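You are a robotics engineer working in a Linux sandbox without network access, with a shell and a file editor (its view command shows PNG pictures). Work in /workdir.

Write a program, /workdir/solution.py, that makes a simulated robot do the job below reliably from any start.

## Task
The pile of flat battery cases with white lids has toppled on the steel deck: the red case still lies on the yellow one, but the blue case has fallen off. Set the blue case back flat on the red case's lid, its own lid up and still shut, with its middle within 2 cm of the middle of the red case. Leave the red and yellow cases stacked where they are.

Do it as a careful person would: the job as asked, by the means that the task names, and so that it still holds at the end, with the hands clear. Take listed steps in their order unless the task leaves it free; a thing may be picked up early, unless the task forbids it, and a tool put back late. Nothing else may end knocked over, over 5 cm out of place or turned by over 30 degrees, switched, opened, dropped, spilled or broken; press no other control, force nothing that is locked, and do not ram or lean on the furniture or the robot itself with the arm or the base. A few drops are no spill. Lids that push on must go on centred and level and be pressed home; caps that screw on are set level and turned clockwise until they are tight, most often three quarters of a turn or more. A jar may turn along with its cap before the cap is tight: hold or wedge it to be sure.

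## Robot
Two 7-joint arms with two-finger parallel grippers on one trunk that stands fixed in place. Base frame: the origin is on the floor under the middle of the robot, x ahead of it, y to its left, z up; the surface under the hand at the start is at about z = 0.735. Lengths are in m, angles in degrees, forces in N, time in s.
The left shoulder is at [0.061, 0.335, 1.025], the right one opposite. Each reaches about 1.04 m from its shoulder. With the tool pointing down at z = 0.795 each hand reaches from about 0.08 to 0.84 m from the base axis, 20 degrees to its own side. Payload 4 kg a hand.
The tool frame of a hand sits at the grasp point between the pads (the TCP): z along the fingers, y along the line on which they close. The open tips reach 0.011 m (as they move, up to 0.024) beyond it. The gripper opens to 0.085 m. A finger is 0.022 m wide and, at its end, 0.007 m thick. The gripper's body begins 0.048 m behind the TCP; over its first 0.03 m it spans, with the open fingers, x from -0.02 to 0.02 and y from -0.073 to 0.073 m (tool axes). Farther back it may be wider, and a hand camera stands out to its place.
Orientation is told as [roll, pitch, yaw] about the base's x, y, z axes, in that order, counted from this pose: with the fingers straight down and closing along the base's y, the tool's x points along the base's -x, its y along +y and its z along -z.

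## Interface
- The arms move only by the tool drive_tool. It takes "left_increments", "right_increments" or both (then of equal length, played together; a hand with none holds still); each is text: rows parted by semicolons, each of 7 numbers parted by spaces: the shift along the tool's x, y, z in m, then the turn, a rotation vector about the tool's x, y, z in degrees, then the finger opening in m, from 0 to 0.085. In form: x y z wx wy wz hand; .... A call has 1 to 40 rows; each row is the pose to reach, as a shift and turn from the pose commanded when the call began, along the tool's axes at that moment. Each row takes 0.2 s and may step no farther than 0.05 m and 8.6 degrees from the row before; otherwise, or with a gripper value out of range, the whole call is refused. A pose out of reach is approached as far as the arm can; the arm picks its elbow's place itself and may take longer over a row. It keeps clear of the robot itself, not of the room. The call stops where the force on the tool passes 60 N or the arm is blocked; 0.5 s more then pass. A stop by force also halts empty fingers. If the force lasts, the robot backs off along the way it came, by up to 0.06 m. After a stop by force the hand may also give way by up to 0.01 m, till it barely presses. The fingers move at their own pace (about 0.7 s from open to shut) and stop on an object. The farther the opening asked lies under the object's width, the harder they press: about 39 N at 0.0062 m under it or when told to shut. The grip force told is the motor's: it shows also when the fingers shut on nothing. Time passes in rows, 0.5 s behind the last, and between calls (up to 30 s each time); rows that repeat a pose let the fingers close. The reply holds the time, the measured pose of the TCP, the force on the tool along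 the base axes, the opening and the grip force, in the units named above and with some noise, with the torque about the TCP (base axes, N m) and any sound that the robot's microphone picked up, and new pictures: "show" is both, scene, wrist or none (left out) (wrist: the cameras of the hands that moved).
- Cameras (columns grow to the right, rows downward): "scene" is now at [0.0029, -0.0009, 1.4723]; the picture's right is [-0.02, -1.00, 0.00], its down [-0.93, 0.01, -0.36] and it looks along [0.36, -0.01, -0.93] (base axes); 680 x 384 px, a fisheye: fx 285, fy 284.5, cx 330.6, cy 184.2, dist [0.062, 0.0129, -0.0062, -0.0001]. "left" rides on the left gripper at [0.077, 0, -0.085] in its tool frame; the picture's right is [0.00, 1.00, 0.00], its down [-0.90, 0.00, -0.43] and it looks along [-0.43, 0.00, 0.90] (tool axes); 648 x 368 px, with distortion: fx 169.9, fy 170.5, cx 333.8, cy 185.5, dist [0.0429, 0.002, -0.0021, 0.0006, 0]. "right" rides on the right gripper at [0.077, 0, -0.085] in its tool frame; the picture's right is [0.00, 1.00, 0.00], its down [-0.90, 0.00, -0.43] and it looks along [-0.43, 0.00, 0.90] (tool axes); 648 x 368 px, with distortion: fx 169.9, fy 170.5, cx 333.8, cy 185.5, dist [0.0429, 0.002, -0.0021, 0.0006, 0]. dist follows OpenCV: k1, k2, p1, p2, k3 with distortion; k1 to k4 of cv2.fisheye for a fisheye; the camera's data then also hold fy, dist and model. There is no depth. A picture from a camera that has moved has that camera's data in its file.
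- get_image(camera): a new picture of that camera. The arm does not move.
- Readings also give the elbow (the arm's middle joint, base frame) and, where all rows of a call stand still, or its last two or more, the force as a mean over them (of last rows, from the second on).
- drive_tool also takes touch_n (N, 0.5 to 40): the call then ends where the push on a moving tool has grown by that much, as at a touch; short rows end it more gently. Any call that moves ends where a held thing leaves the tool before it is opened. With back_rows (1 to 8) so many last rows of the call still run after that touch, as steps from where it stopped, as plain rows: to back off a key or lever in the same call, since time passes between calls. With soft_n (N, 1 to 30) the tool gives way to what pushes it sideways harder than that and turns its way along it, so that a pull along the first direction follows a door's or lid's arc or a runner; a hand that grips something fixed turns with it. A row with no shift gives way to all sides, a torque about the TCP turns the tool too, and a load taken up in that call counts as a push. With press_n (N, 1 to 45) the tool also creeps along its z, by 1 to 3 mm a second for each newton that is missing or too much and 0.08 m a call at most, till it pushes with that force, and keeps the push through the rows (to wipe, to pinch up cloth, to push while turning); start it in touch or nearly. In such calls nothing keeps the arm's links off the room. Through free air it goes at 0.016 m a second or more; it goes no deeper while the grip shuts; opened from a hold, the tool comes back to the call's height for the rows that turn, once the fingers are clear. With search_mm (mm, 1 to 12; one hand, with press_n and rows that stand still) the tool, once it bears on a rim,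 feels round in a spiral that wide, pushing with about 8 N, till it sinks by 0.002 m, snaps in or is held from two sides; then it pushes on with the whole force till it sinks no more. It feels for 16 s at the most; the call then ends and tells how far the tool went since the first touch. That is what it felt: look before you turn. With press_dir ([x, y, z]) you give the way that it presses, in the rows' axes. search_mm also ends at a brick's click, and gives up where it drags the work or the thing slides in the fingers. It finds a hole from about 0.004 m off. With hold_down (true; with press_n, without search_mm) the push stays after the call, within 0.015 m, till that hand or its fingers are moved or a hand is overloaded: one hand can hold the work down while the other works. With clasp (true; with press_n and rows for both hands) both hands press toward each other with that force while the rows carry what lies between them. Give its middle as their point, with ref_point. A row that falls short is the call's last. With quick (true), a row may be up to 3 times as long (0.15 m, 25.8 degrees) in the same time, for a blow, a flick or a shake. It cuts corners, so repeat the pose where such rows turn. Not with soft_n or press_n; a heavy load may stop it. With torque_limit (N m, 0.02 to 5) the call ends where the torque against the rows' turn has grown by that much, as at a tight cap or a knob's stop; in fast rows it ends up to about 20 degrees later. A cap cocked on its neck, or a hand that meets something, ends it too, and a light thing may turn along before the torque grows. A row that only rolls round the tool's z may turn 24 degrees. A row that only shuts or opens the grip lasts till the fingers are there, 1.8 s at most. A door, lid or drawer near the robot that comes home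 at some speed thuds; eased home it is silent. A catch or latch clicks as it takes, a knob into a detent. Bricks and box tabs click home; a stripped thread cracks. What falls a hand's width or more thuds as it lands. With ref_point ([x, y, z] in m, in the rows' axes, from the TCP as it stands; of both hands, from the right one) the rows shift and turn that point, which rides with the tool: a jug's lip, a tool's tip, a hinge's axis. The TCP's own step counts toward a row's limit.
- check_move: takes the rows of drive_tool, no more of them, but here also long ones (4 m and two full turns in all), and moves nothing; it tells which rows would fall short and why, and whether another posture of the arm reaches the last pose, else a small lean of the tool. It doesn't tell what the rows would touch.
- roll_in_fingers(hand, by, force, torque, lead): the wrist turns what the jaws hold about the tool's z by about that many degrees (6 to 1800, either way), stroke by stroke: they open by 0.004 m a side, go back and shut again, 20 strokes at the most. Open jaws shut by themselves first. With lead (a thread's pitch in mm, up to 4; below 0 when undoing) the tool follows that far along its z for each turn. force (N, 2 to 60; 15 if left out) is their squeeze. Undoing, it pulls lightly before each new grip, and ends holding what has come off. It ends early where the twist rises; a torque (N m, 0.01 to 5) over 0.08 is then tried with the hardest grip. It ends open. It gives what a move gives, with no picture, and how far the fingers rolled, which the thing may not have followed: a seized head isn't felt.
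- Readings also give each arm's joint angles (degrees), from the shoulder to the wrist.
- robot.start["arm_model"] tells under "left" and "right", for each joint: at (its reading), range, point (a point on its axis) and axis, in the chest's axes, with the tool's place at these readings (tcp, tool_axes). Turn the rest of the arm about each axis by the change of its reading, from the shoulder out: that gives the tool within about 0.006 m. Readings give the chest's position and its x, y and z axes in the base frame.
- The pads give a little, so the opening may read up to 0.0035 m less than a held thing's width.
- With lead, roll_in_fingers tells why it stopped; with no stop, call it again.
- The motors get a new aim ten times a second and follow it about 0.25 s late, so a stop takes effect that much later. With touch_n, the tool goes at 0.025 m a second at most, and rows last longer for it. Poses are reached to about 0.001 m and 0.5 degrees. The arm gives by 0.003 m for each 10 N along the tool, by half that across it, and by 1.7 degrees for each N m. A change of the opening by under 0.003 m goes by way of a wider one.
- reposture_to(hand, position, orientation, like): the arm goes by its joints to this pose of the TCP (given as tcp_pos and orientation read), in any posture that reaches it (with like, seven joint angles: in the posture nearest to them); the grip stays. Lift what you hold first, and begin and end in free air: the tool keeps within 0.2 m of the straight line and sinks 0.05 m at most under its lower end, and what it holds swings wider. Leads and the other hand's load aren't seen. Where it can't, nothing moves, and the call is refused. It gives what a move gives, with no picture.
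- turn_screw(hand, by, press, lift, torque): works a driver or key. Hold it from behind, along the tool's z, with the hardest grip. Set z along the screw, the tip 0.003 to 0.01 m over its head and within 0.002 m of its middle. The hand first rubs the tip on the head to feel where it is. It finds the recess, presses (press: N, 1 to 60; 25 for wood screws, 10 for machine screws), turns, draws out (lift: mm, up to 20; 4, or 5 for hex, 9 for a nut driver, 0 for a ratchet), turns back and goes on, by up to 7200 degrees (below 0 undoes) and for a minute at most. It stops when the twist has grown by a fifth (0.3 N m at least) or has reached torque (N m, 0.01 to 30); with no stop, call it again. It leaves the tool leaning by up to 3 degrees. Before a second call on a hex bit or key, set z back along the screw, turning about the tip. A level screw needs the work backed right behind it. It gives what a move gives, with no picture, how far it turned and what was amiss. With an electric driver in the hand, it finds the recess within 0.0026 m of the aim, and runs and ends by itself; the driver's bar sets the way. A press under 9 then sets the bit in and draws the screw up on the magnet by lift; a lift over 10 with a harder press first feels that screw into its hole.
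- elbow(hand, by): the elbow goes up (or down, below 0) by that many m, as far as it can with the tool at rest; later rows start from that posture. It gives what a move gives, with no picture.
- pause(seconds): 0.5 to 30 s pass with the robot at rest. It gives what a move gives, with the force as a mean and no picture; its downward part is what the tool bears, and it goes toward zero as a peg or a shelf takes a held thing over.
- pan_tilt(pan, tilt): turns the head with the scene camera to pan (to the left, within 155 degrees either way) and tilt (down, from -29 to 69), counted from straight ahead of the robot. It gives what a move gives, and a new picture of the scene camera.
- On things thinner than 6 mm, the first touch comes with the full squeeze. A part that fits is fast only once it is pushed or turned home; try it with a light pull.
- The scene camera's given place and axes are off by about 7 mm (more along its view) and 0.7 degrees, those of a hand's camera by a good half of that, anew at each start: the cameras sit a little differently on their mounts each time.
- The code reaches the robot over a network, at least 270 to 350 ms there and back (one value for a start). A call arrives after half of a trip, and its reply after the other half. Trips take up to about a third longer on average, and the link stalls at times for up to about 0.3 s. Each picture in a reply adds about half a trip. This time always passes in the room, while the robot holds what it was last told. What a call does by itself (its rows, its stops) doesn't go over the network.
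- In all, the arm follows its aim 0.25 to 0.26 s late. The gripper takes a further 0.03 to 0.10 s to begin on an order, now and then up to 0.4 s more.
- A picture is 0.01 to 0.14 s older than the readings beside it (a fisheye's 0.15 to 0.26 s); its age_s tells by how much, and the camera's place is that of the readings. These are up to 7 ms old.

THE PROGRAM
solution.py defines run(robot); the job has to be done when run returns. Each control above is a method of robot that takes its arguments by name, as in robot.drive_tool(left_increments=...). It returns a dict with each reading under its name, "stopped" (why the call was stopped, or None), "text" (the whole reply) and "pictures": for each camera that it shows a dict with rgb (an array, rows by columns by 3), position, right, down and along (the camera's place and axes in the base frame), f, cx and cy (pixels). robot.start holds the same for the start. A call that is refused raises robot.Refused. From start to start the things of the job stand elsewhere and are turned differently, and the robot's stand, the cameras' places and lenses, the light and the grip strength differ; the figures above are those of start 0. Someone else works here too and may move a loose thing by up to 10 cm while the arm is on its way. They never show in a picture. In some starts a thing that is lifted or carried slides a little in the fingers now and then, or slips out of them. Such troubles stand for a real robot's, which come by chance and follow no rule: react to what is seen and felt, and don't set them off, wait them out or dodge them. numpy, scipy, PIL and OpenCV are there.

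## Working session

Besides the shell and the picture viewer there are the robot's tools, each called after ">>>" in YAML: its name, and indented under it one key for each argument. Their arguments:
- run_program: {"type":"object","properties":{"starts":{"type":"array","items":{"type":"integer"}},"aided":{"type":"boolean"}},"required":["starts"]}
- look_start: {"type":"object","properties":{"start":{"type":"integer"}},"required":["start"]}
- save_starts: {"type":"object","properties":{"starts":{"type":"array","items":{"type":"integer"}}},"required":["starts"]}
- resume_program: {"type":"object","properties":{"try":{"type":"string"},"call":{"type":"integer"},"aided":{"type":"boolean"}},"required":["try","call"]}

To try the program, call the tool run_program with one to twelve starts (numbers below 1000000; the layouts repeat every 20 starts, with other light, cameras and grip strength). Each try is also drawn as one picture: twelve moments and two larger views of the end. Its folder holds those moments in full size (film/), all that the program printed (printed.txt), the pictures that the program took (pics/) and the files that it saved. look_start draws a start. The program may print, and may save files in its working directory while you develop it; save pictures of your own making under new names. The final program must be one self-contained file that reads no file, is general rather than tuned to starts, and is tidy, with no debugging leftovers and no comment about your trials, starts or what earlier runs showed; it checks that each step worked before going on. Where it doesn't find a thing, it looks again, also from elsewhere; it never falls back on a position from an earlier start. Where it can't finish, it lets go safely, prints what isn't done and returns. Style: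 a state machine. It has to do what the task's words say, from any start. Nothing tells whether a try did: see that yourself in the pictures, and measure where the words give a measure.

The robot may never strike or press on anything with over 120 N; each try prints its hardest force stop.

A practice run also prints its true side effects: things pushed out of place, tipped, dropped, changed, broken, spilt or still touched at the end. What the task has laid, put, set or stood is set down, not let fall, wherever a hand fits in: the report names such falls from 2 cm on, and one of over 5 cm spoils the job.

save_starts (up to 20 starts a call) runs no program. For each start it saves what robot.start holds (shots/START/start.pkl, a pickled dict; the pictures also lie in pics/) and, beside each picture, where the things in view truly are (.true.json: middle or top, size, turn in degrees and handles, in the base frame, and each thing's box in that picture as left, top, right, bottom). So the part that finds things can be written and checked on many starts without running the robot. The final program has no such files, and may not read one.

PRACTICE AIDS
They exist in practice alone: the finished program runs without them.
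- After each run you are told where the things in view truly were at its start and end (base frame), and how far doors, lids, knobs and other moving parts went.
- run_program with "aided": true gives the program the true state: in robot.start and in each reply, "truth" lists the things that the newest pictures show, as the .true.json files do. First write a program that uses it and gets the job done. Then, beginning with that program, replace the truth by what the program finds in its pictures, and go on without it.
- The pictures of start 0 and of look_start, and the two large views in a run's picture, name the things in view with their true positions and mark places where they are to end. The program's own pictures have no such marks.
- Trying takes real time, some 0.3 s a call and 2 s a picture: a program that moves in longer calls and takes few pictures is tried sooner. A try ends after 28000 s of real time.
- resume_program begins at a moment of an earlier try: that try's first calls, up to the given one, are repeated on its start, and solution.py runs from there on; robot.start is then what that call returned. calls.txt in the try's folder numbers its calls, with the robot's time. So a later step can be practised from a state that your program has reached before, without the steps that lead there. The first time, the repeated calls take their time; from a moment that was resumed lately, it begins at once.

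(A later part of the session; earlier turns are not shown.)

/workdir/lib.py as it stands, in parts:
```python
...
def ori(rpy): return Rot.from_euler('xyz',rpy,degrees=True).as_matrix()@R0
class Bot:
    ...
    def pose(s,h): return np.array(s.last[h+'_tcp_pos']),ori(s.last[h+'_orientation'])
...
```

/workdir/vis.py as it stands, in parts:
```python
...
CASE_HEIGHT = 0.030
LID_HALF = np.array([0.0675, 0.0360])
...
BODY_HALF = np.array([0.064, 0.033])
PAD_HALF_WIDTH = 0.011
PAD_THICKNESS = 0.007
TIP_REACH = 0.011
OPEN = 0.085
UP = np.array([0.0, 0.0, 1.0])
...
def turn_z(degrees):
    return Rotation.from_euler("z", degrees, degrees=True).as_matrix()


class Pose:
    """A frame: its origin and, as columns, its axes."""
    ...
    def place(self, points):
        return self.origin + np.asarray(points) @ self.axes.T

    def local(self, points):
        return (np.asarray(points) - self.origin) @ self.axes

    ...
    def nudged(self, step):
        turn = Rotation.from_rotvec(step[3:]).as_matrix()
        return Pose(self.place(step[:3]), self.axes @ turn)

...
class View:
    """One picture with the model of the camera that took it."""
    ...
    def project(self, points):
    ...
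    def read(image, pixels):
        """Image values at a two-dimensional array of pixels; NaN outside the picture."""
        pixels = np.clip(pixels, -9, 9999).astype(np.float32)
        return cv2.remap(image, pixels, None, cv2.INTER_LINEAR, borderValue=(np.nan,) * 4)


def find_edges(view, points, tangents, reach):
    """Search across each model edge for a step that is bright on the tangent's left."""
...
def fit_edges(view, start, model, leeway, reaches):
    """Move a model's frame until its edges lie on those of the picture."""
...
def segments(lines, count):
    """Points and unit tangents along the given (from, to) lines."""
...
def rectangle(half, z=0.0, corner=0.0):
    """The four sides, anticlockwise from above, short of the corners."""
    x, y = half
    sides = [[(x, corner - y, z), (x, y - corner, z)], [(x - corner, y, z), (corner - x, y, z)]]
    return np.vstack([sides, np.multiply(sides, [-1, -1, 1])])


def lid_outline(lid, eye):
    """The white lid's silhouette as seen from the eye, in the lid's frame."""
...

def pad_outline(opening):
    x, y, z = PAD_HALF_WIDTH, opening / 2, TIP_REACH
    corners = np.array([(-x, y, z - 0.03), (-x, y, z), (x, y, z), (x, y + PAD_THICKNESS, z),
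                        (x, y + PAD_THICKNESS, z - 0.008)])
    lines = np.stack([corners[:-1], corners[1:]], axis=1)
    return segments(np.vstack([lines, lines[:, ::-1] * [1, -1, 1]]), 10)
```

```bash
cd /workdir; cat >> vis.py <<'E'


def mount_error(view, opening):
    """How far a hand's camera sits from its stated place, judged by the finger pads.

    The view's pose is given in the tool's frame; the error is in the tool's axes.
    """
    points, tangents = pad_outline(opening)
    along = view.project(points + 1e-3 * tangents) - view.project(points)
    across = 1.5 * along[:, ::-1] * [1, -1] / np.linalg.norm(along, axis=1, keepdims=True)
    grid = np.mgrid[-9:10:1.0, -9:10:1.0, -18:19:1.5].reshape(3, -1).T / 1000
    shifts = grid @ view.pose.axes.T
    pixels = view.project(points + shifts[:, None])
    outside, inside = view.read(view.grey, pixels + across), view.read(view.grey, pixels - across)
    best = shifts[np.argmax(np.nanmean((outside - inside) / (outside + 20), axis=1))]
    pads, support = fit_edges(view, Pose(best, np.eye(3)), lambda _: (points, tangents),
                              [0.005] * 3 + [1e-4] * 3, (2.5, 2, 2))
    return -pads.origin, support.mean()
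E
cat > t2.py <<'E'
import pickle,glob,time
import vis
from vis import *
from lib import ori
from scipy.optimize import least_squares
np.set_printoptions(precision=2,suppress=True,linewidth=160)
def tool(o,h): return Pose(o[h+'_tcp_pos'],ori(o[h+'_orientation']))
obs=[];E=[]
for si,s in enumerate((0,1,2,3,4,5,8,9,14,19)):
    L=pickle.load(open(f'runs/003_start{s}/log.pkl','rb'))
    h=[k for k in L[5][2]['pictures'] if k!='scene'][0]
    errs=[]
    for i in (0,5,6,7,20):
        o=L[i][2]; v=View(o['pictures'][h])
        T=tool(o,h); v.pose=Pose([0.077,0,-0.085],T.axes.T@v.pose.axes)
        t0=time.time(); e,sup=mount_error(v,0.0853); errs.append([*(e*1e3),sup*100])
        if i in(5,6,20):
            p,t=pad_outline(.0853); obs.append((si,'pad',v,None,find_edges(v,p-e,t,2)))
    errs=np.array(errs);print(s,h,errs.mean(0),errs.std(0),round(time.time()-t0,2))
    e=np.median(errs,0)[:3]/1e3;E.append(e)
    for i,yaw,z in ((0,130,.765),(5,90,.795),(6,130,.765),(7,130,.765),(19,90,.825),(20,90,.825)):
        if i==0: continue
        o=L[i][2]; T=tool(o,h); v=View(o['pictures'][h]); o0=v.pose.origin.copy(); v.pose.origin+=T.axes@e
        t=[x for x in o['truth'] if x['name']=='battery case' and abs(x['centre'][2]+.017-z)<.004][0]
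        tr=Pose([*t['centre'][:2],z],turn_z(t['yaw']))
        if tr.axes[:,0]@T.axes[:,0]<0: tr=Pose(tr.origin,turn_z(t['yaw']+180))
        P,sup=fit_edges(v,tr,lambda p:lid_outline(p,v.pose.origin),[.02]*3+[1e-3,1e-3,.2],[8,6,4,3,2])
        p,t=lid_outline(P,v.pose.origin); ed=find_edges(v,P.place(p),t@P.axes.T,2); ed[2][:20]=0
        v.pose.origin=o0; obs.append((si,'lid',v,tr,ed))
def res(x):
    g=x[:7]/1e3; out=[]
    vis.LID_HALF=g[:2]; vis.LID_ROUNDING=g[2]; vis.PAD_HALF_WIDTH=g[3]; vis.TIP_REACH=g[4]; vis.PAD_THICKNESS=g[6]
    for si,k,v,tr,(ed,n,w) in obs:
        m=x[7+6*si:13+6*si]/1e3; p0=v.pose; v.pose=p0.nudged(m)
        pts=pad_outline(.0853+g[5])[0] if k=='pad' else tr.place(lid_outline(tr,v.pose.origin)[0])
        out.append(((v.project(pts)-ed)*n).sum(1)*w); v.pose=p0
    m=x[7:].reshape(-1,6); out.append((m/[4,4,8,5,5,5]).ravel()*.5)
    return np.concatenate(out)
r=least_squares(res,np.r_[67.5,36,3,11,11,0,7,np.zeros(60)],loss='soft_l1',f_scale=.4)
print(r.x[:7]);print(r.x[7:].reshape(-1,6))
rr=res(r.x)[:-60].reshape(len(obs),80)
pad=np.array([o[1]=='pad' for o in obs])
print(np.median(rr[pad],0).reshape(8,10));print(np.median(rr[~pad],0).reshape(4,20).mean(1),rr[~pad].std())
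E
python3 t2.py
```

```text
0 right [ 2.75 -0.04 -2.32 73.25] [0.09 0.14 0.08 2.18] 0.24
1 right [10.12  3.3  -8.67 59.24] [3.7  1.89 4.95 9.4 ] 0.3
2 right [ 5.47  1.66 -1.76 81.5 ] [0.16 0.07 0.14 1.22] 0.23
3 right [ 0.79  2.63  3.86 70.51] [0.32 0.21 0.55 5.99] 0.23
4 right [-0.64  0.62  1.04 80.5 ] [0.09 0.15 0.14 4.23] 0.29
5 left [-2.64 -3.78  9.68 66.5 ] [0.31 0.29 0.54 5.39] 0.23
8 left [ 0.49  1.28  7.9  73.5 ] [0.27 0.17 0.33 6.09] 0.25
9 right [ 5.38 -3.1  -9.24 65.61] [ 3.41  1.8   5.   13.93] 0.26
14 right [-1.52  1.62  2.51 78.5 ] [0.09 0.07 0.08 1.22] 0.24
19 right [-3.35  1.51  9.97 66.46] [0.11 0.14 0.24 7.72] 0.25
[ 82.37  35.8    3.39   7.66  -9.05 -19.26   6.24]
[[ -0.82  13.79   5.38  -2.83   3.17 -10.23]
 [  6.24  12.37  -2.87  17.12 -26.1   -2.56]
 [  1.1   12.96   4.01   8.82   3.21   2.42]
 [  1.18  13.88  10.17   5.98   5.46  -9.24]
 [  0.49  15.49   8.59   1.73  -1.72  -4.25]
 [ -0.64  14.9   15.32   9.44 -24.59   4.35]
 [  1.21  13.36  12.86  12.01  -4.31  -3.01]
 [ -4.49  14.53  -0.31   0.38  19.72   4.87]
 [  0.5   15.86   9.56   1.69   8.34   1.05]
 [  0.91  15.07  15.92  10.52  -2.23  -7.23]]
[[-0.05  0.   -0.02  0.    0.05  0.05  0.06  0.17  0.12  0.21]
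 [ 1.37  0.5   0.   -0.   -0.21 -0.09 -0.15 -0.11 -0.04  0.11]
 [ 0.08  0.01  0.03  0.1   0.13  0.03 -0.04 -0.04 -0.05  0.06]
 [ 0.42  0.27  0.08 -0.04 -0.05 -0.09 -0.05 -0.08 -0.06 -0.1 ]
 [ 0.1   0.11  0.03  0.06  0.    0.04 -0.05 -0.01 -0.1  -0.22]
 [ 0.01 -0.15 -0.19 -0.16 -0.17 -0.22 -0.26 -0.02  0.55  1.45]
 [ 0.09 -0.08 -0.12 -0.11 -0.08  0.    0.15  0.03 -0.04 -0.04]
 [-0.19 -0.02 -0.02 -0.03 -0.04 -0.09 -0.07 -0.1  -0.03  0.24]]
[ 0.   -0.06  0.01 -0.07] 0.6494678818677305
```

```bash
cd /workdir; cat > t3.py <<'E'
import pickle,glob,time
from vis import *
from lib import ori
from PIL import Image
def tool(o,h): return Pose(o[h+'_tcp_pos'],ori(o[h+'_orientation']))
tiles=[]
for s,i in ((1,0),(1,6),(9,0),(9,5),(2,6),(19,6)):
    L=pickle.load(open(f'runs/003_start{s}/log.pkl','rb'))
    h=[k for k in L[5][2]['pictures'] if k!='scene'][0]
    o=L[i][2]; v=View(o['pictures'][h])
    T=tool(o,h); v.pose=Pose([0.077,0,-0.085],T.axes.T@v.pose.axes)
    e,sup=mount_error(v,0.0853);print(e,sup)
    S=4; im=cv2.resize(o['pictures'][h]['rgb'][200:300,225:445],None,fx=S,fy=S,interpolation=cv2.INTER_CUBIC)
    im=(255*(im/255.)**0.6).astype(np.uint8)
    for u in (v.project(pad_outline(.0853)[0]-e)-[225,200]+.5)*S-.5: cv2.circle(im,tuple(np.round(u).astype(int)),1,(0,255,0),-1)
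    tiles.append(im)
Image.fromarray(np.vstack([np.hstack(tiles[k:k+2]) for k in (0,2,4)])).save('pics/a.png')
E
python3 t3.py
```

```text
[ 3.82070685e-03 -8.58532680e-06 -3.28145452e-04] 0.7625
[ 0.01369889  0.00502374 -0.01356609] 0.5199664
[ 0.00161926 -0.00104365 -0.00360534] 0.8375
[ 0.00920816 -0.0051284  -0.01498379] 0.5
[ 0.00571938  0.00156896 -0.00200941] 0.8
[-0.00317628  0.00142621  0.00978042] 0.58559483
```

View /workdir/pics/a.png

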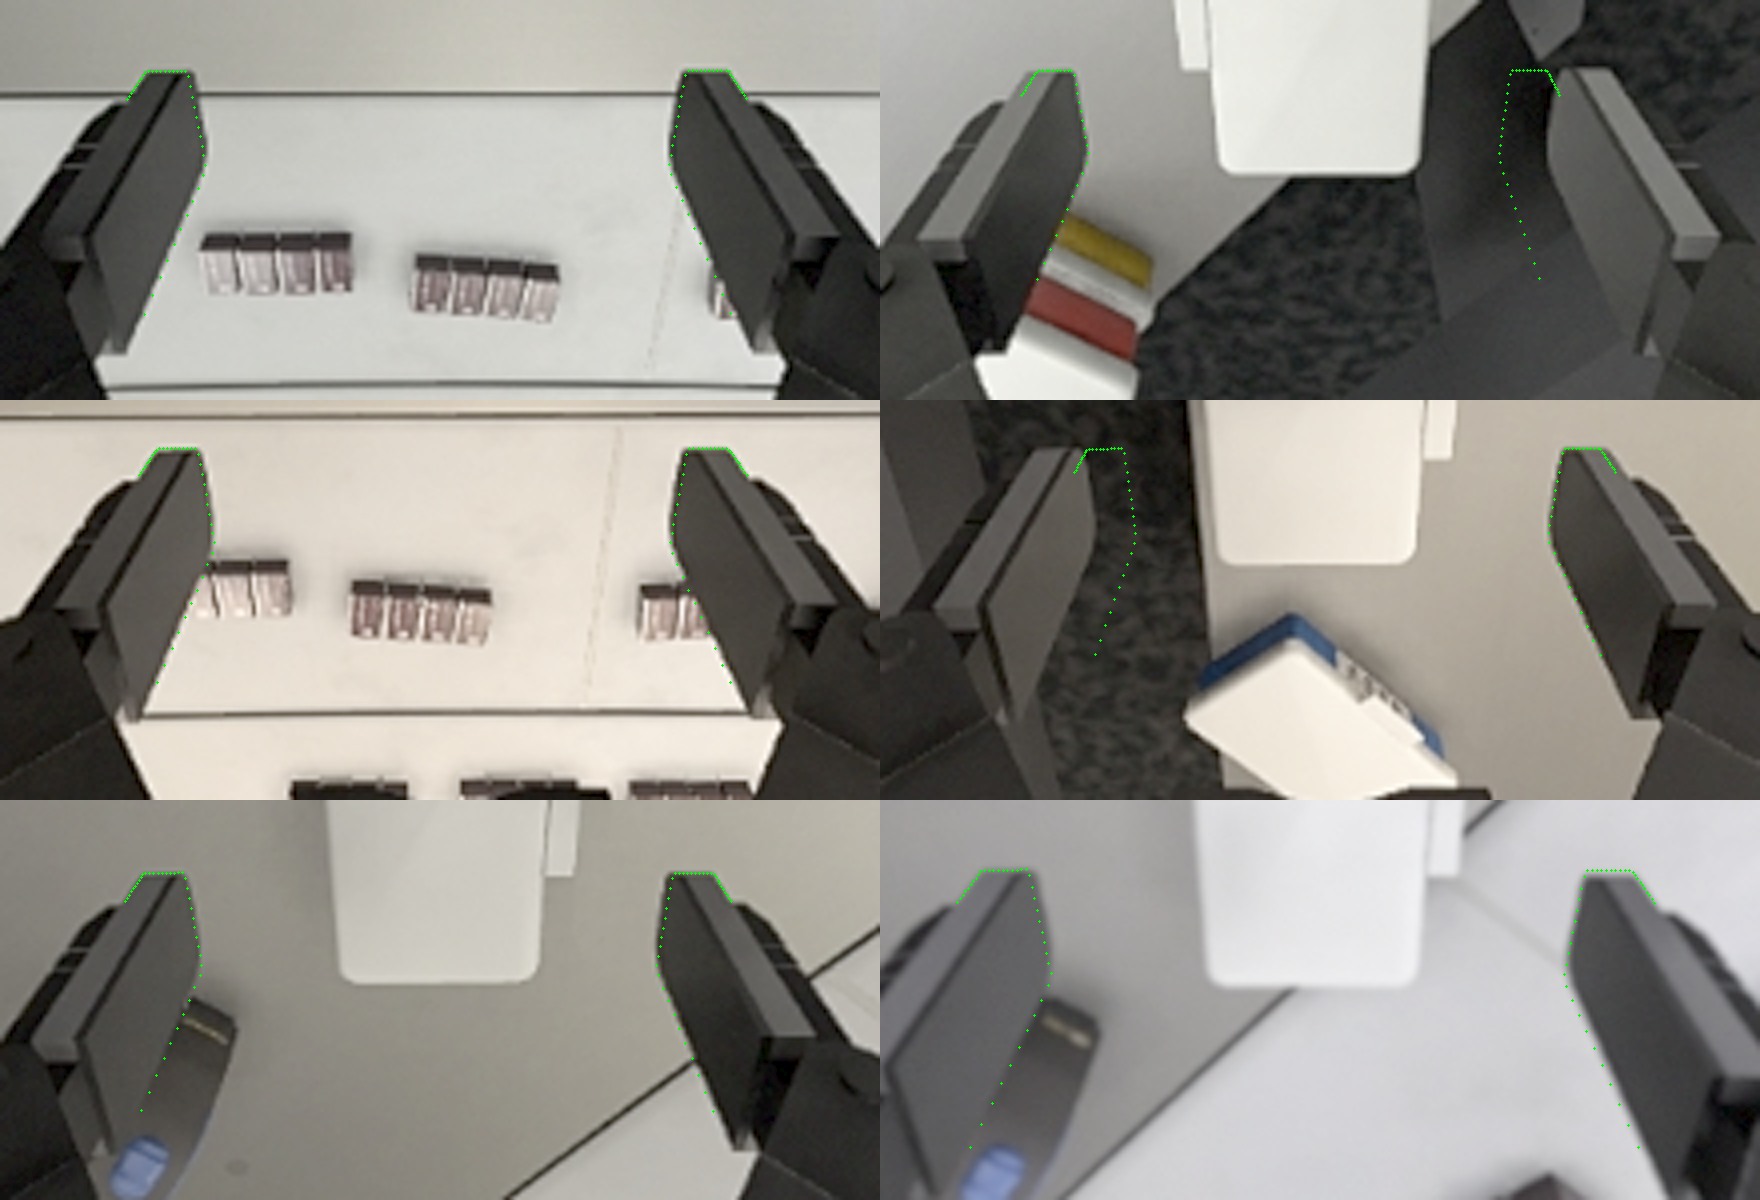

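```bash
cd /workdir; python3 - <<'E'
s=open('vis.py').read()
a=s.index('def pad_outline'); b=s.index('def mount_error')
s=s[:a]+'''def pad_outline(opening):
    """The silhouette of both finger pads as the hand's camera sees it, in the tool's frame."""
    x, y, z, back = PAD_HALF_WIDTH, opening / 2, TIP_REACH, opening / 2 + PAD_THICKNESS
    lines = np.array([[(-x, y, z - 0.03), (-x, y, z - 0.006)],
                      [(0.006 - x, y, z), (x - 0.004, y, z)],
                      [(x, y + 0.002, z), (x, back - 0.001, z)]])
    return segments(np.vstack([lines, lines[:, ::-1] * [1, -1, 1]]), 12)


'''+s[b:]
s=s.replace("return -pads.origin, support.mean()","return -pads.origin, support.reshape(2, -1).mean(axis=1).min()")
open('vis.py','w').write(s)
s=open('t2.py').read()
s=s.replace("""    for i in (0,5,6,7,20):
        o=L[i][2]; v=View(o['pictures'][h])""","""    ims=[]
    for i in (0,5,6,7,20):
        o=L[i][2]; ims.append(o['pictures'][h]['rgb']); v=View({**o['pictures'][h],'rgb':np.mean(ims,0)})""")
s=s.replace("if i in(5,6,20):","if i in(20,):").replace("; ed[2][:20]=0","; ed[2][:20]*=(i==6)")
s=s.replace("""rr=res(r.x)[:-60].reshape(len(obs),80)
pad=np.array([o[1]=='pad' for o in obs])
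print(np.median(rr[pad],0).reshape(8,10));print(np.median(rr[~pad],0).reshape(4,20).mean(1),rr[~pad].std())""",
"""rr=np.split(res(r.x)[:-60],np.cumsum([len(o[4][2]) for o in obs])[:-1])
print(np.median([a for a,o in zip(rr,obs) if o[1]=='pad'],0).reshape(6,-1)); a=np.array([a for a,o in zip(rr,obs) if o[1]!='pad']);print(a.std())""")
s=s.replace("out.append((m/[4,4,8,5,5,5]).ravel()*.5)","out.append((m/[4,4,8,5,5,5]).ravel()*1.)")
open('t2.py','w').write(s)
E
python3 t2.py
```

```text
0 right [ 3.47 -0.35 -3.37 62.78] [0.1  0.17 0.06 7.78] 0.21
1 right [ 5.88  0.55 -2.76 60.  ] [ 1.24  0.69  1.7  11.99] 0.21
2 right [ 7.11  1.83 -3.96 66.67] [0.04 0.07 0.07 0.  ] 0.21
3 right [ 1.73  2.56  2.62 53.89] [ 0.58  0.38  0.81 14.66] 0.26
4 right [ 0.58  0.27 -0.68 65.  ] [0.05 0.18 0.06 2.22] 0.22
5 left [-1.55 -3.7   8.4  66.67] [0.5  0.37 0.62 0.  ] 0.22
8 left [ 1.71  1.07  6.41 66.67] [0.38 0.38 0.61 0.  ] 0.22
9 right [ 3.12 -0.74 -5.8  66.67] [0.05 0.08 0.03 0.  ] 0.2
14 right [ 0.13  1.57  0.26 66.67] [0.05 0.06 0.03 0.  ] 0.21
19 right [-2.06  1.03  8.35 57.22] [0.16 0.11 0.06 7.97] 0.21
[66.14 35.59  1.11  9.62 10.83 -0.46 15.55]
[[ -0.89  -1.38  -4.23  -3.98   3.37  -8.88]
 [ -0.13  -2.46  -3.39   1.42   3.32   0.07]
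 [  1.6   -2.36  -5.72   7.31   0.93   1.96]
 [  1.83  -1.81   1.85   0.56   2.27  -8.13]
 [  1.1    0.67   0.19  -0.62  -4.81  -4.52]
 [ -2.06  -0.56   8.33   2.37 -16.94   1.11]
 [  1.37  -2.61   4.42   5.92  -4.72  -2.39]
 [ -1.13   0.43  -5.32  -4.44   3.43   2.22]
 [  1.12   1.3    1.04   0.94   5.29   0.84]
 [  1.31  -0.31   9.06   3.36  -4.29  -5.89]]
[[-0.05 -0.04  0.    0.    0.02 -0.08  0.    0.   -0.06 -0.    0.    0.04]
 [ 0.06  0.05 -0.03 -0.1  -0.01  0.   -0.02  0.    0.02 -0.02  0.01 -0.12]
 [ 0.02  0.06  0.1   0.21  0.22  0.2   0.08 -0.01 -0.03 -0.05 -0.06 -0.05]
 [ 0.06 -0.01 -0.04 -0.11  0.02 -0.03  0.   -0.04 -0.   -0.02  0.    0.  ]
 [-0.    0.01 -0.05 -0.07 -0.01 -0.01  0.   -0.02  0.03  0.05  0.07  0.07]
 [-0.13 -0.11 -0.12 -0.12 -0.07 -0.04 -0.01  0.02 -0.02 -0.06 -0.11 -0.15]]
0.4248829808412832
```

```bash
cd /workdir; sed -i 's/^LID_HALF = .*/LID_HALF = np.array([0.0662, 0.0356])/; s/^LID_ROUNDING = .*/LID_ROUNDING = 0.0012/; s/^PAD_HALF_WIDTH = .*/PAD_HALF_WIDTH = 0.0096/' vis.py
sed -i 's/0\.0853/0.085/g; s/(\.0853/(.085/g; s/np.r_\[67.5,36,3,11,11,0,7/np.r_[66.2,35.6,1.2,9.6,11,0,7/; s/vis.PAD_THICKNESS=g\[6\]//' t2.py; python3 t2.py | head -11
cat > t4.py <<'E'
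import pickle,glob,time
from vis import *
from lib import ori
np.set_printoptions(precision=1,suppress=True,linewidth=160)
def tool(o,h): return Pose(o[h+'_tcp_pos'],ori(o[h+'_orientation']))
allr=[]
for s in (0,1,2,3,4,5,8,9,14,19):
    L=pickle.load(open(f'runs/003_start{s}/log.pkl','rb'))
    h=[k for k in L[5][2]['pictures'] if k!='scene'][0]
    o=L[5][2]; v=View({**o['pictures'][h],'rgb':np.mean([L[i][2]['pictures'][h]['rgb'] for i in (0,5)],0)})
    T=tool(o,h); v.pose=Pose([0.077,0,-0.085],T.axes.T@v.pose.axes)
    e,sup=mount_error(v,OPEN)
    for i,yaw,z in ((5,90,.795),(6,130,.765),(7,130,.765),(8,130,.765),(10,130,.777),(20,90,.825)):
        o=L[i][2]; T=tool(o,h); v=View(o['pictures'][h]); v.pose.origin+=T.axes@e
        t=[x for x in o['truth'] if x['name']=='battery case' and abs(x['centre'][2]+.017-z)<.005 and abs(x['yaw']-yaw)<3][0]
        tr=Pose([*t['centre'][:2],t['centre'][2]+.017],turn_z(t['yaw']))
        if tr.axes[:,0]@T.axes[:,0]<0: tr=Pose(tr.origin,turn_z(t['yaw']+180))
        P,sup=fit_edges(v,tr,lambda p:lid_outline(p,v.pose.origin),[.02]*3+[.05,.05,.2],[8,6,4,3,2])
        allr.append([*(tr.local(P.origin)*1e3),*np.degrees(Rotation.from_matrix(tr.axes.T@P.axes).as_rotvec()),*(sup.reshape(4,-1).mean(1)*100)])
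allr=np.array(allr).reshape(10,6,-1)
for k in range(6): print(allr[:,k].mean(0),allr[:,k].std(0))
E
python3 t4.py
```

```text
0 right [ 2.77 -0.12 -3.14 95.  ] [0.08 0.12 0.02 8.68] 0.21
1 right [ 3.9  -0.   -1.89 88.91] [0.17 0.09 0.34 6.77] 0.2
2 right [ 5.57  1.73 -3.71 98.89] [0.04 0.06 0.08 2.22] 0.19
3 right [ 0.9   2.61  2.43 95.  ] [0.05 0.06 0.19 5.39] 0.24
4 right [-0.44  0.47 -0.44 98.33] [0.09 0.18 0.07 2.22] 0.21
5 left [-3.02 -3.85  8.49 99.44] [0.06 0.11 0.05 1.11] 0.2
8 left [  0.34   1.25   6.41 100.  ] [0.08 0.11 0.07 0.  ] 0.2
9 right [ 1.68 -0.85 -5.65 96.78] [0.06 0.06 0.04 2.63] 0.22
14 right [ -1.41   1.59   0.51 100.  ] [0.05 0.06 0.04 0.  ] 0.23
19 right [-3.45  1.23  8.54 99.44] [0.04 0.07 0.04 1.11] 0.21
[66.14 35.62  1.34  9.6  10.82 -0.1  26.81]
[ -0.2  -0.3   0.5  -0.1  -0.6  -0.1 100.   91.5 100.   88. ] [ 0.6  0.7  0.6  0.3  0.3  0.3  0.  11.2  0.  13.3]
[ -0.1   0.    0.3   0.   -0.1  -0.1 100.   91.5 100.   97. ] [ 0.6  0.6  0.5  0.3  0.3  0.3  0.  10.7  0.   7.5]
[  0.1   0.2  -0.1   0.    0.2  -0.2  98.5  96.  100.   98.5] [1.1 0.5 0.6 0.3 0.4 0.3 3.2 9.2 0.  2.3]
[ 0.9  0.  -0.1  0.1  0.  -0.1 98.5 71.8  6.9 70.2] [0.6 0.5 0.5 0.6 0.4 0.3 4.5 7.7 7.6 7.5]
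[ 1.  -0.2 -0.   0.3 -0.  -0.2 99.5 81.4 10.9 83.9] [ 0.6  0.6  0.4  0.5  0.6  0.3  1.5  7.  13.1  6.8]
[ -0.2  -0.3   1.1  -0.   -0.9  -0.1 100.   92.5 100.   90.5] [ 0.7  1.1  1.6  0.3  0.7  0.4  0.   9.   0.  13.1]
```

```bash
cd /workdir; cat >> vis.py <<'E'


def ground_grid(centre, half, cell, z):
    x, y = (centre[k] + np.arange(-half[k], half[k], cell) for k in (0, 1))
    return np.stack([*np.meshgrid(x, y), np.full((len(y), len(x)), z)], axis=-1)


def lid_guesses(view, grid, count):
    """Level poses on the grid's plane at which the picture shows a bright, lid-sized oblong."""
    cell = grid[0, 1, 0] - grid[0, 0, 0]
    top = cv2.GaussianBlur(np.log(view.read(view.grey, view.project(grid)) + 20), (0, 0), 1.0)
    slope = np.nan_to_num(np.gradient(top)[::-1])
    slope /= np.hypot(*slope) + 0.02
    points, tangents = segments(rectangle(LID_HALF), 12)
    radius = int(np.hypot(*LID_HALF) / cell) + 1
    yaws = np.arange(0, 180, 6)
    scores = np.zeros((len(yaws), *top.shape), np.float32)
    for score, yaw in zip(scores, yaws):
        column, row, _ = np.rint(points @ turn_z(yaw).T / cell).astype(int).T + radius
        inward = tangents @ turn_z(yaw + 90).T
        for axis in (0, 1):
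            kernel = np.zeros((2 * radius + 1,) * 2, np.float32)
            kernel[row, column] = inward[:, axis] / len(points)
            score += cv2.filter2D(slope[axis], -1, kernel, borderType=cv2.BORDER_CONSTANT)
    best = scores.max(axis=0)
    rows, columns = np.nonzero((best == cv2.dilate(best, np.ones((11, 11)))) & (best > 0.3))
    ranked = sorted(zip(rows, columns), key=lambda at: -best[at])[:count]
    return [Pose(grid[at], turn_z(yaws[scores[:, at[0], at[1]].argmax()])) for at in ranked]


def fit_lid(view, guess, leeway, reaches=(8, 6, 4, 3, 2)):
    """The lid's pose near a guess, and for each of its sides the share of it that is seen."""
    lid, support = fit_edges(view, guess, lambda pose: lid_outline(pose, view.pose.origin),
                             leeway, reaches)
    return lid, support.reshape(4, -1).mean(axis=1)


def whiteness(view, lid):
    """The share of the lid's border along which its inside outshines what lies around it."""
    def ring(margin):
        points = lid.place(segments(rectangle(LID_HALF + margin), 12)[0])
        return view.read(view.grey, view.project(points)[None])[0]

    inside = np.minimum(ring(-0.008), ring(-0.022))
    return np.mean(inside > 1.06 * ring(0.018))


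def body_tint(view, lid):
    """Above zero where the body under this lid looks red, below zero where it looks blue."""
    points, tangents = segments(rectangle(BODY_HALF, z=0.008 - CASE_HEIGHT, corner=0.008), 12)
    sight = lid.local(view.pose.origin) - points
    shown = (sight * np.cross(tangents, UP)).sum(1) > 0.36 * sight[:, 2]
    white = view.read(view.rgb, view.project(lid.origin)[None, None])[0]
    body = view.read(view.rgb, view.project(lid.place(points))[None])[0][shown] / white
    tint = (body[:, 0] - body[:, 2]) / (body.sum(axis=1) + 0.15)
    tint = tint[np.isfinite(tint)]
    return tint.mean() if len(tint) else 0.0
E
cat > t5.py <<'E'
import pickle,glob,time,json
from vis import *
np.set_printoptions(precision=2,suppress=True,linewidth=160)
def test(tag,pic,T):
    v=View(pic); t0=time.time()
    G=lid_guesses(v,ground_grid((.55,0),(.4,.75),.004,.78),6)
    tr={('B' if t['yaw']==130 else 'R'):t for t in T if t['name']=='battery case' and (t['yaw']==130 or t['centre'][2]>.76)}
    out=[]
    for g in G:
        ray=(g.origin-v.pose.origin)
        P,sup=fit_lid(v,g,[.02,.02,.02,1e-3,1e-3,.2],(3,2.5,2,1.5))
        w=whiteness(v,P)
        k=[k for k in tr if np.linalg.norm(P.origin[:2]-tr[k]['centre'][:2])<.04]
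        if k:
            t=tr[k[0]]; z=t['centre'][2]+.017; ray=P.origin-v.pose.origin
            Q=P.origin+ray*(z-P.origin[2])/ray[2]
            out.append(f"{k[0]} e{np.linalg.norm(Q[:2]-t['centre'][:2])*1e3:.0f} dz{(P.origin[2]-z)*1e3:.0f} y{(P.yaw-t['yaw']+90)%180-90:.0f} s{sup.mean():.2f} w{w:.2f} t{body_tint(v,P):+.2f}")
        elif w>.5: out.append(f"FALSE s{sup.mean():.2f} w{w:.2f}")
    print(tag,' | '.join(sorted(out)),f'{time.time()-t0:.2f}')
for s in range(20):
    st=pickle.load(open(f'shots/{s}/start.pkl','rb'))
    test(s,st['pictures']['scene'],json.load(open(f'shots/{s}/pics/000_scene.true.json'))['things'])
for s in (0,1,2,3,4,5,8,9,14,19):
    L=pickle.load(open(f'runs/003_start{s}/log.pkl','rb'))
    test(f'p{s}',L[1][2]['pictures']['scene'],L[0][2]['truth'])
E
python3 t5.py
```

```text
0 B e9 dz2 y0 s0.94 w1.00 t-0.03 | FALSE s0.51 w0.73 | FALSE s0.58 w0.71 | FALSE s0.66 w0.96 | FALSE s0.71 w0.60 | R e7 dz6 y0 s0.91 w1.00 t+0.11 0.48
1 B e9 dz-11 y0 s0.97 w1.00 t-0.02 | FALSE s0.62 w0.90 | FALSE s0.65 w0.69 | FALSE s0.65 w0.83 | R e9 dz-2 y-0 s0.93 w1.00 t+0.05 0.46
2 B e10 dz-2 y0 s0.96 w1.00 t+0.00 | FALSE s0.40 w0.73 | FALSE s0.46 w0.65 | FALSE s0.55 w0.73 | FALSE s0.66 w0.77 | R e11 dz5 y-0 s0.86 w1.00 t+0.10 0.47
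3 B e13 dz3 y0 s0.96 w1.00 t-0.06 | FALSE s0.45 w0.60 | FALSE s0.50 w0.58 | FALSE s0.58 w0.94 | FALSE s0.69 w0.58 | R e14 dz11 y-0 s0.88 w1.00 t+0.12 0.47
4 B e7 dz-2 y0 s0.95 w1.00 t-0.05 | FALSE s0.53 w0.98 | FALSE s0.56 w0.71 | FALSE s0.59 w0.98 | FALSE s0.60 w0.54 | R e8 dz8 y0 s0.82 w1.00 t+0.07 0.45
5 B e21 dz-4 y0 s0.95 w1.00 t+0.01 | FALSE s0.48 w0.71 | FALSE s0.53 w0.71 | FALSE s0.67 w0.77 | R e23 dz-2 y0 s0.93 w1.00 t+0.11 0.45
6 B e12 dz-15 y-0 s0.93 w1.00 t-0.02 | FALSE s0.63 w0.79 | FALSE s0.66 w0.65 | FALSE s0.70 w0.90 | R e13 dz-11 y-1 s0.90 w1.00 t+0.06 0.47
7 B e25 dz-8 y-0 s0.94 w1.00 t-0.02 | FALSE s0.49 w0.81 | FALSE s0.63 w0.56 | FALSE s0.66 w0.96 | FALSE s0.68 w0.65 | R e25 dz-9 y-0 s0.91 w1.00 t+0.10 0.48
8 B e10 dz-11 y-1 s0.93 w1.00 t-0.02 | FALSE s0.62 w0.94 | FALSE s0.63 w0.67 | FALSE s0.71 w0.77 | FALSE s0.78 w0.73 | R e11 dz-10 y-0 s0.91 w1.00 t+0.05 0.46
9 B e7 dz-10 y0 s0.96 w1.00 t+0.00 | FALSE s0.45 w0.73 | FALSE s0.52 w0.81 | FALSE s0.59 w0.96 | FALSE s0.66 w0.71 | R e7 dz1 y0 s0.89 w1.00 t+0.03 0.46
10 B e19 dz1 y0 s0.94 w1.00 t-0.02 | FALSE s0.54 w0.79 | FALSE s0.56 w0.58 | FALSE s0.57 w0.79 | FALSE s0.69 w0.69 | R e23 dz10 y-0 s0.91 w1.00 t+0.10 0.44
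11 B e17 dz13 y1 s0.91 w1.00 t+0.00 | FALSE s0.45 w0.67 | FALSE s0.50 w0.54 | FALSE s0.57 w0.79 | R e10 dz9 y1 s0.91 w1.00 t+0.12 0.47
12 B e16 dz-20 y1 s0.95 w1.00 t-0.03 | FALSE s0.60 w0.83 | FALSE s0.62 w0.90 | FALSE s0.63 w0.65 | FALSE s0.73 w0.79 | R e13 dz-7 y1 s0.80 w1.00 t+0.04 0.46
13 B e19 dz3 y-1 s1.00 w1.00 t+0.00 | FALSE s0.54 w0.65 | FALSE s0.54 w0.79 | FALSE s0.63 w0.71 | FALSE s0.66 w0.71 | R e20 dz2 y-0 s0.93 w1.00 t+0.08 0.49
14 B e16 dz-2 y0 s0.95 w1.00 t-0.06 | FALSE s0.54 w0.69 | FALSE s0.58 w0.81 | FALSE s0.61 w0.67 | FALSE s0.70 w0.69 | R e15 dz5 y-0 s0.82 w1.00 t+0.10 0.47
15 B e3 dz-12 y0 s0.95 w1.00 t+0.00 | FALSE s0.53 w0.77 | FALSE s0.56 w0.77 | FALSE s0.62 w0.62 | FALSE s0.73 w0.83 | R e4 dz-9 y0 s0.90 w1.00 t+0.04 0.45
16 B e15 dz-5 y0 s0.92 w1.00 t+0.02 | FALSE s0.36 w0.73 | FALSE s0.48 w0.90 | FALSE s0.51 w0.62 | FALSE s0.55 w0.71 | R e14 dz-2 y0 s0.91 w1.00 t+0.10 0.45
17 B e22 dz-18 y0 s0.95 w1.00 t-0.01 | FALSE s0.48 w0.90 | FALSE s0.50 w0.75 | FALSE s0.60 w0.90 | R e20 dz-11 y1 s0.91 w1.00 t+0.05 0.49
18 B e6 dz-17 y1 s0.93 w1.00 t-0.00 | FALSE s0.50 w0.90 | FALSE s0.53 w0.62 | FALSE s0.62 w0.60 | R e4 dz-15 y1 s0.89 w1.00 t+0.10 0.43
19 B e12 dz-2 y-1 s0.88 w1.00 t-0.02 | FALSE s0.48 w0.71 | FALSE s0.54 w0.71 | FALSE s0.55 w0.79 | FALSE s0.65 w0.90 | R e15 dz-27 y-1 s0.70 w0.90 t+0.10 0.46
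p0 B e10 dz2 y1 s0.94 w1.00 t-0.03 | FALSE s0.58 w0.56 | FALSE s0.59 w0.77 | FALSE s0.65 w0.96 | FALSE s0.68 w0.69 | R e8 dz6 y0 s0.90 w1.00 t+0.08 0.47
p1 B e10 dz-11 y0 s0.97 w1.00 t-0.03 | FALSE s0.57 w0.94 | FALSE s0.65 w0.75 | FALSE s0.69 w0.71 | FALSE s0.70 w0.94 | R e10 dz1 y-0 s0.90 w1.00 t+0.05 0.45
p2 B e11 dz1 y1 s0.96 w1.00 t-0.02 | FALSE s0.42 w0.69 | FALSE s0.45 w0.75 | FALSE s0.67 w0.71 | FALSE s0.73 w0.88 | R e12 dz10 y0 s0.75 w1.00 t+0.09 0.46
p3 B e14 dz4 y0 s0.93 w1.00 t-0.06 | FALSE s0.47 w0.73 | FALSE s0.51 w0.58 | FALSE s0.59 w0.90 | R e14 dz9 y0 s0.82 w1.00 t+0.13 0.45
p4 B e7 dz-5 y0 s0.94 w1.00 t-0.07 | FALSE s0.44 w0.58 | FALSE s0.61 w0.62 | FALSE s0.62 w0.69 | FALSE s0.65 w0.96 | R e9 dz8 y1 s0.91 w1.00 t+0.10 0.47
p5 B e16 dz-6 y-1 s0.94 w1.00 t+0.01 | FALSE s0.62 w0.56 | FALSE s0.63 w0.77 | FALSE s0.68 w0.73 | FALSE s0.72 w0.60 | R e21 dz1 y-1 s0.90 w1.00 t+0.13 0.44
p8 B e10 dz-6 y-1 s0.93 w1.00 t-0.04 | FALSE s0.50 w0.69 | FALSE s0.55 w0.69 | FALSE s0.63 w0.62 | FALSE s0.69 w0.98 | R e13 dz-11 y-1 s0.89 w1.00 t+0.05 0.48
p9 B e7 dz-10 y0 s0.97 w1.00 t+0.00 | FALSE s0.54 w0.81 | FALSE s0.56 w0.75 | FALSE s0.62 w0.85 | FALSE s0.64 w0.94 | R e7 dz-2 y0 s0.84 w1.00 t+0.04 0.46
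p14 B e16 dz-1 y0 s0.96 w1.00 t-0.10 | FALSE s0.45 w0.73 | FALSE s0.61 w0.69 | FALSE s0.65 w0.71 | FALSE s0.68 w0.79 | R e17 dz5 y-0 s0.75 w1.00 t+0.10 0.45
p19 B e13 dz-9 y-0 s0.92 w1.00 t-0.03 | FALSE s0.43 w0.54 | FALSE s0.45 w0.77 | FALSE s0.45 w0.85 | FALSE s0.56 w0.92 | R e12 dz-1 y-0 s0.76 w0.92 t+0.10 0.44
```

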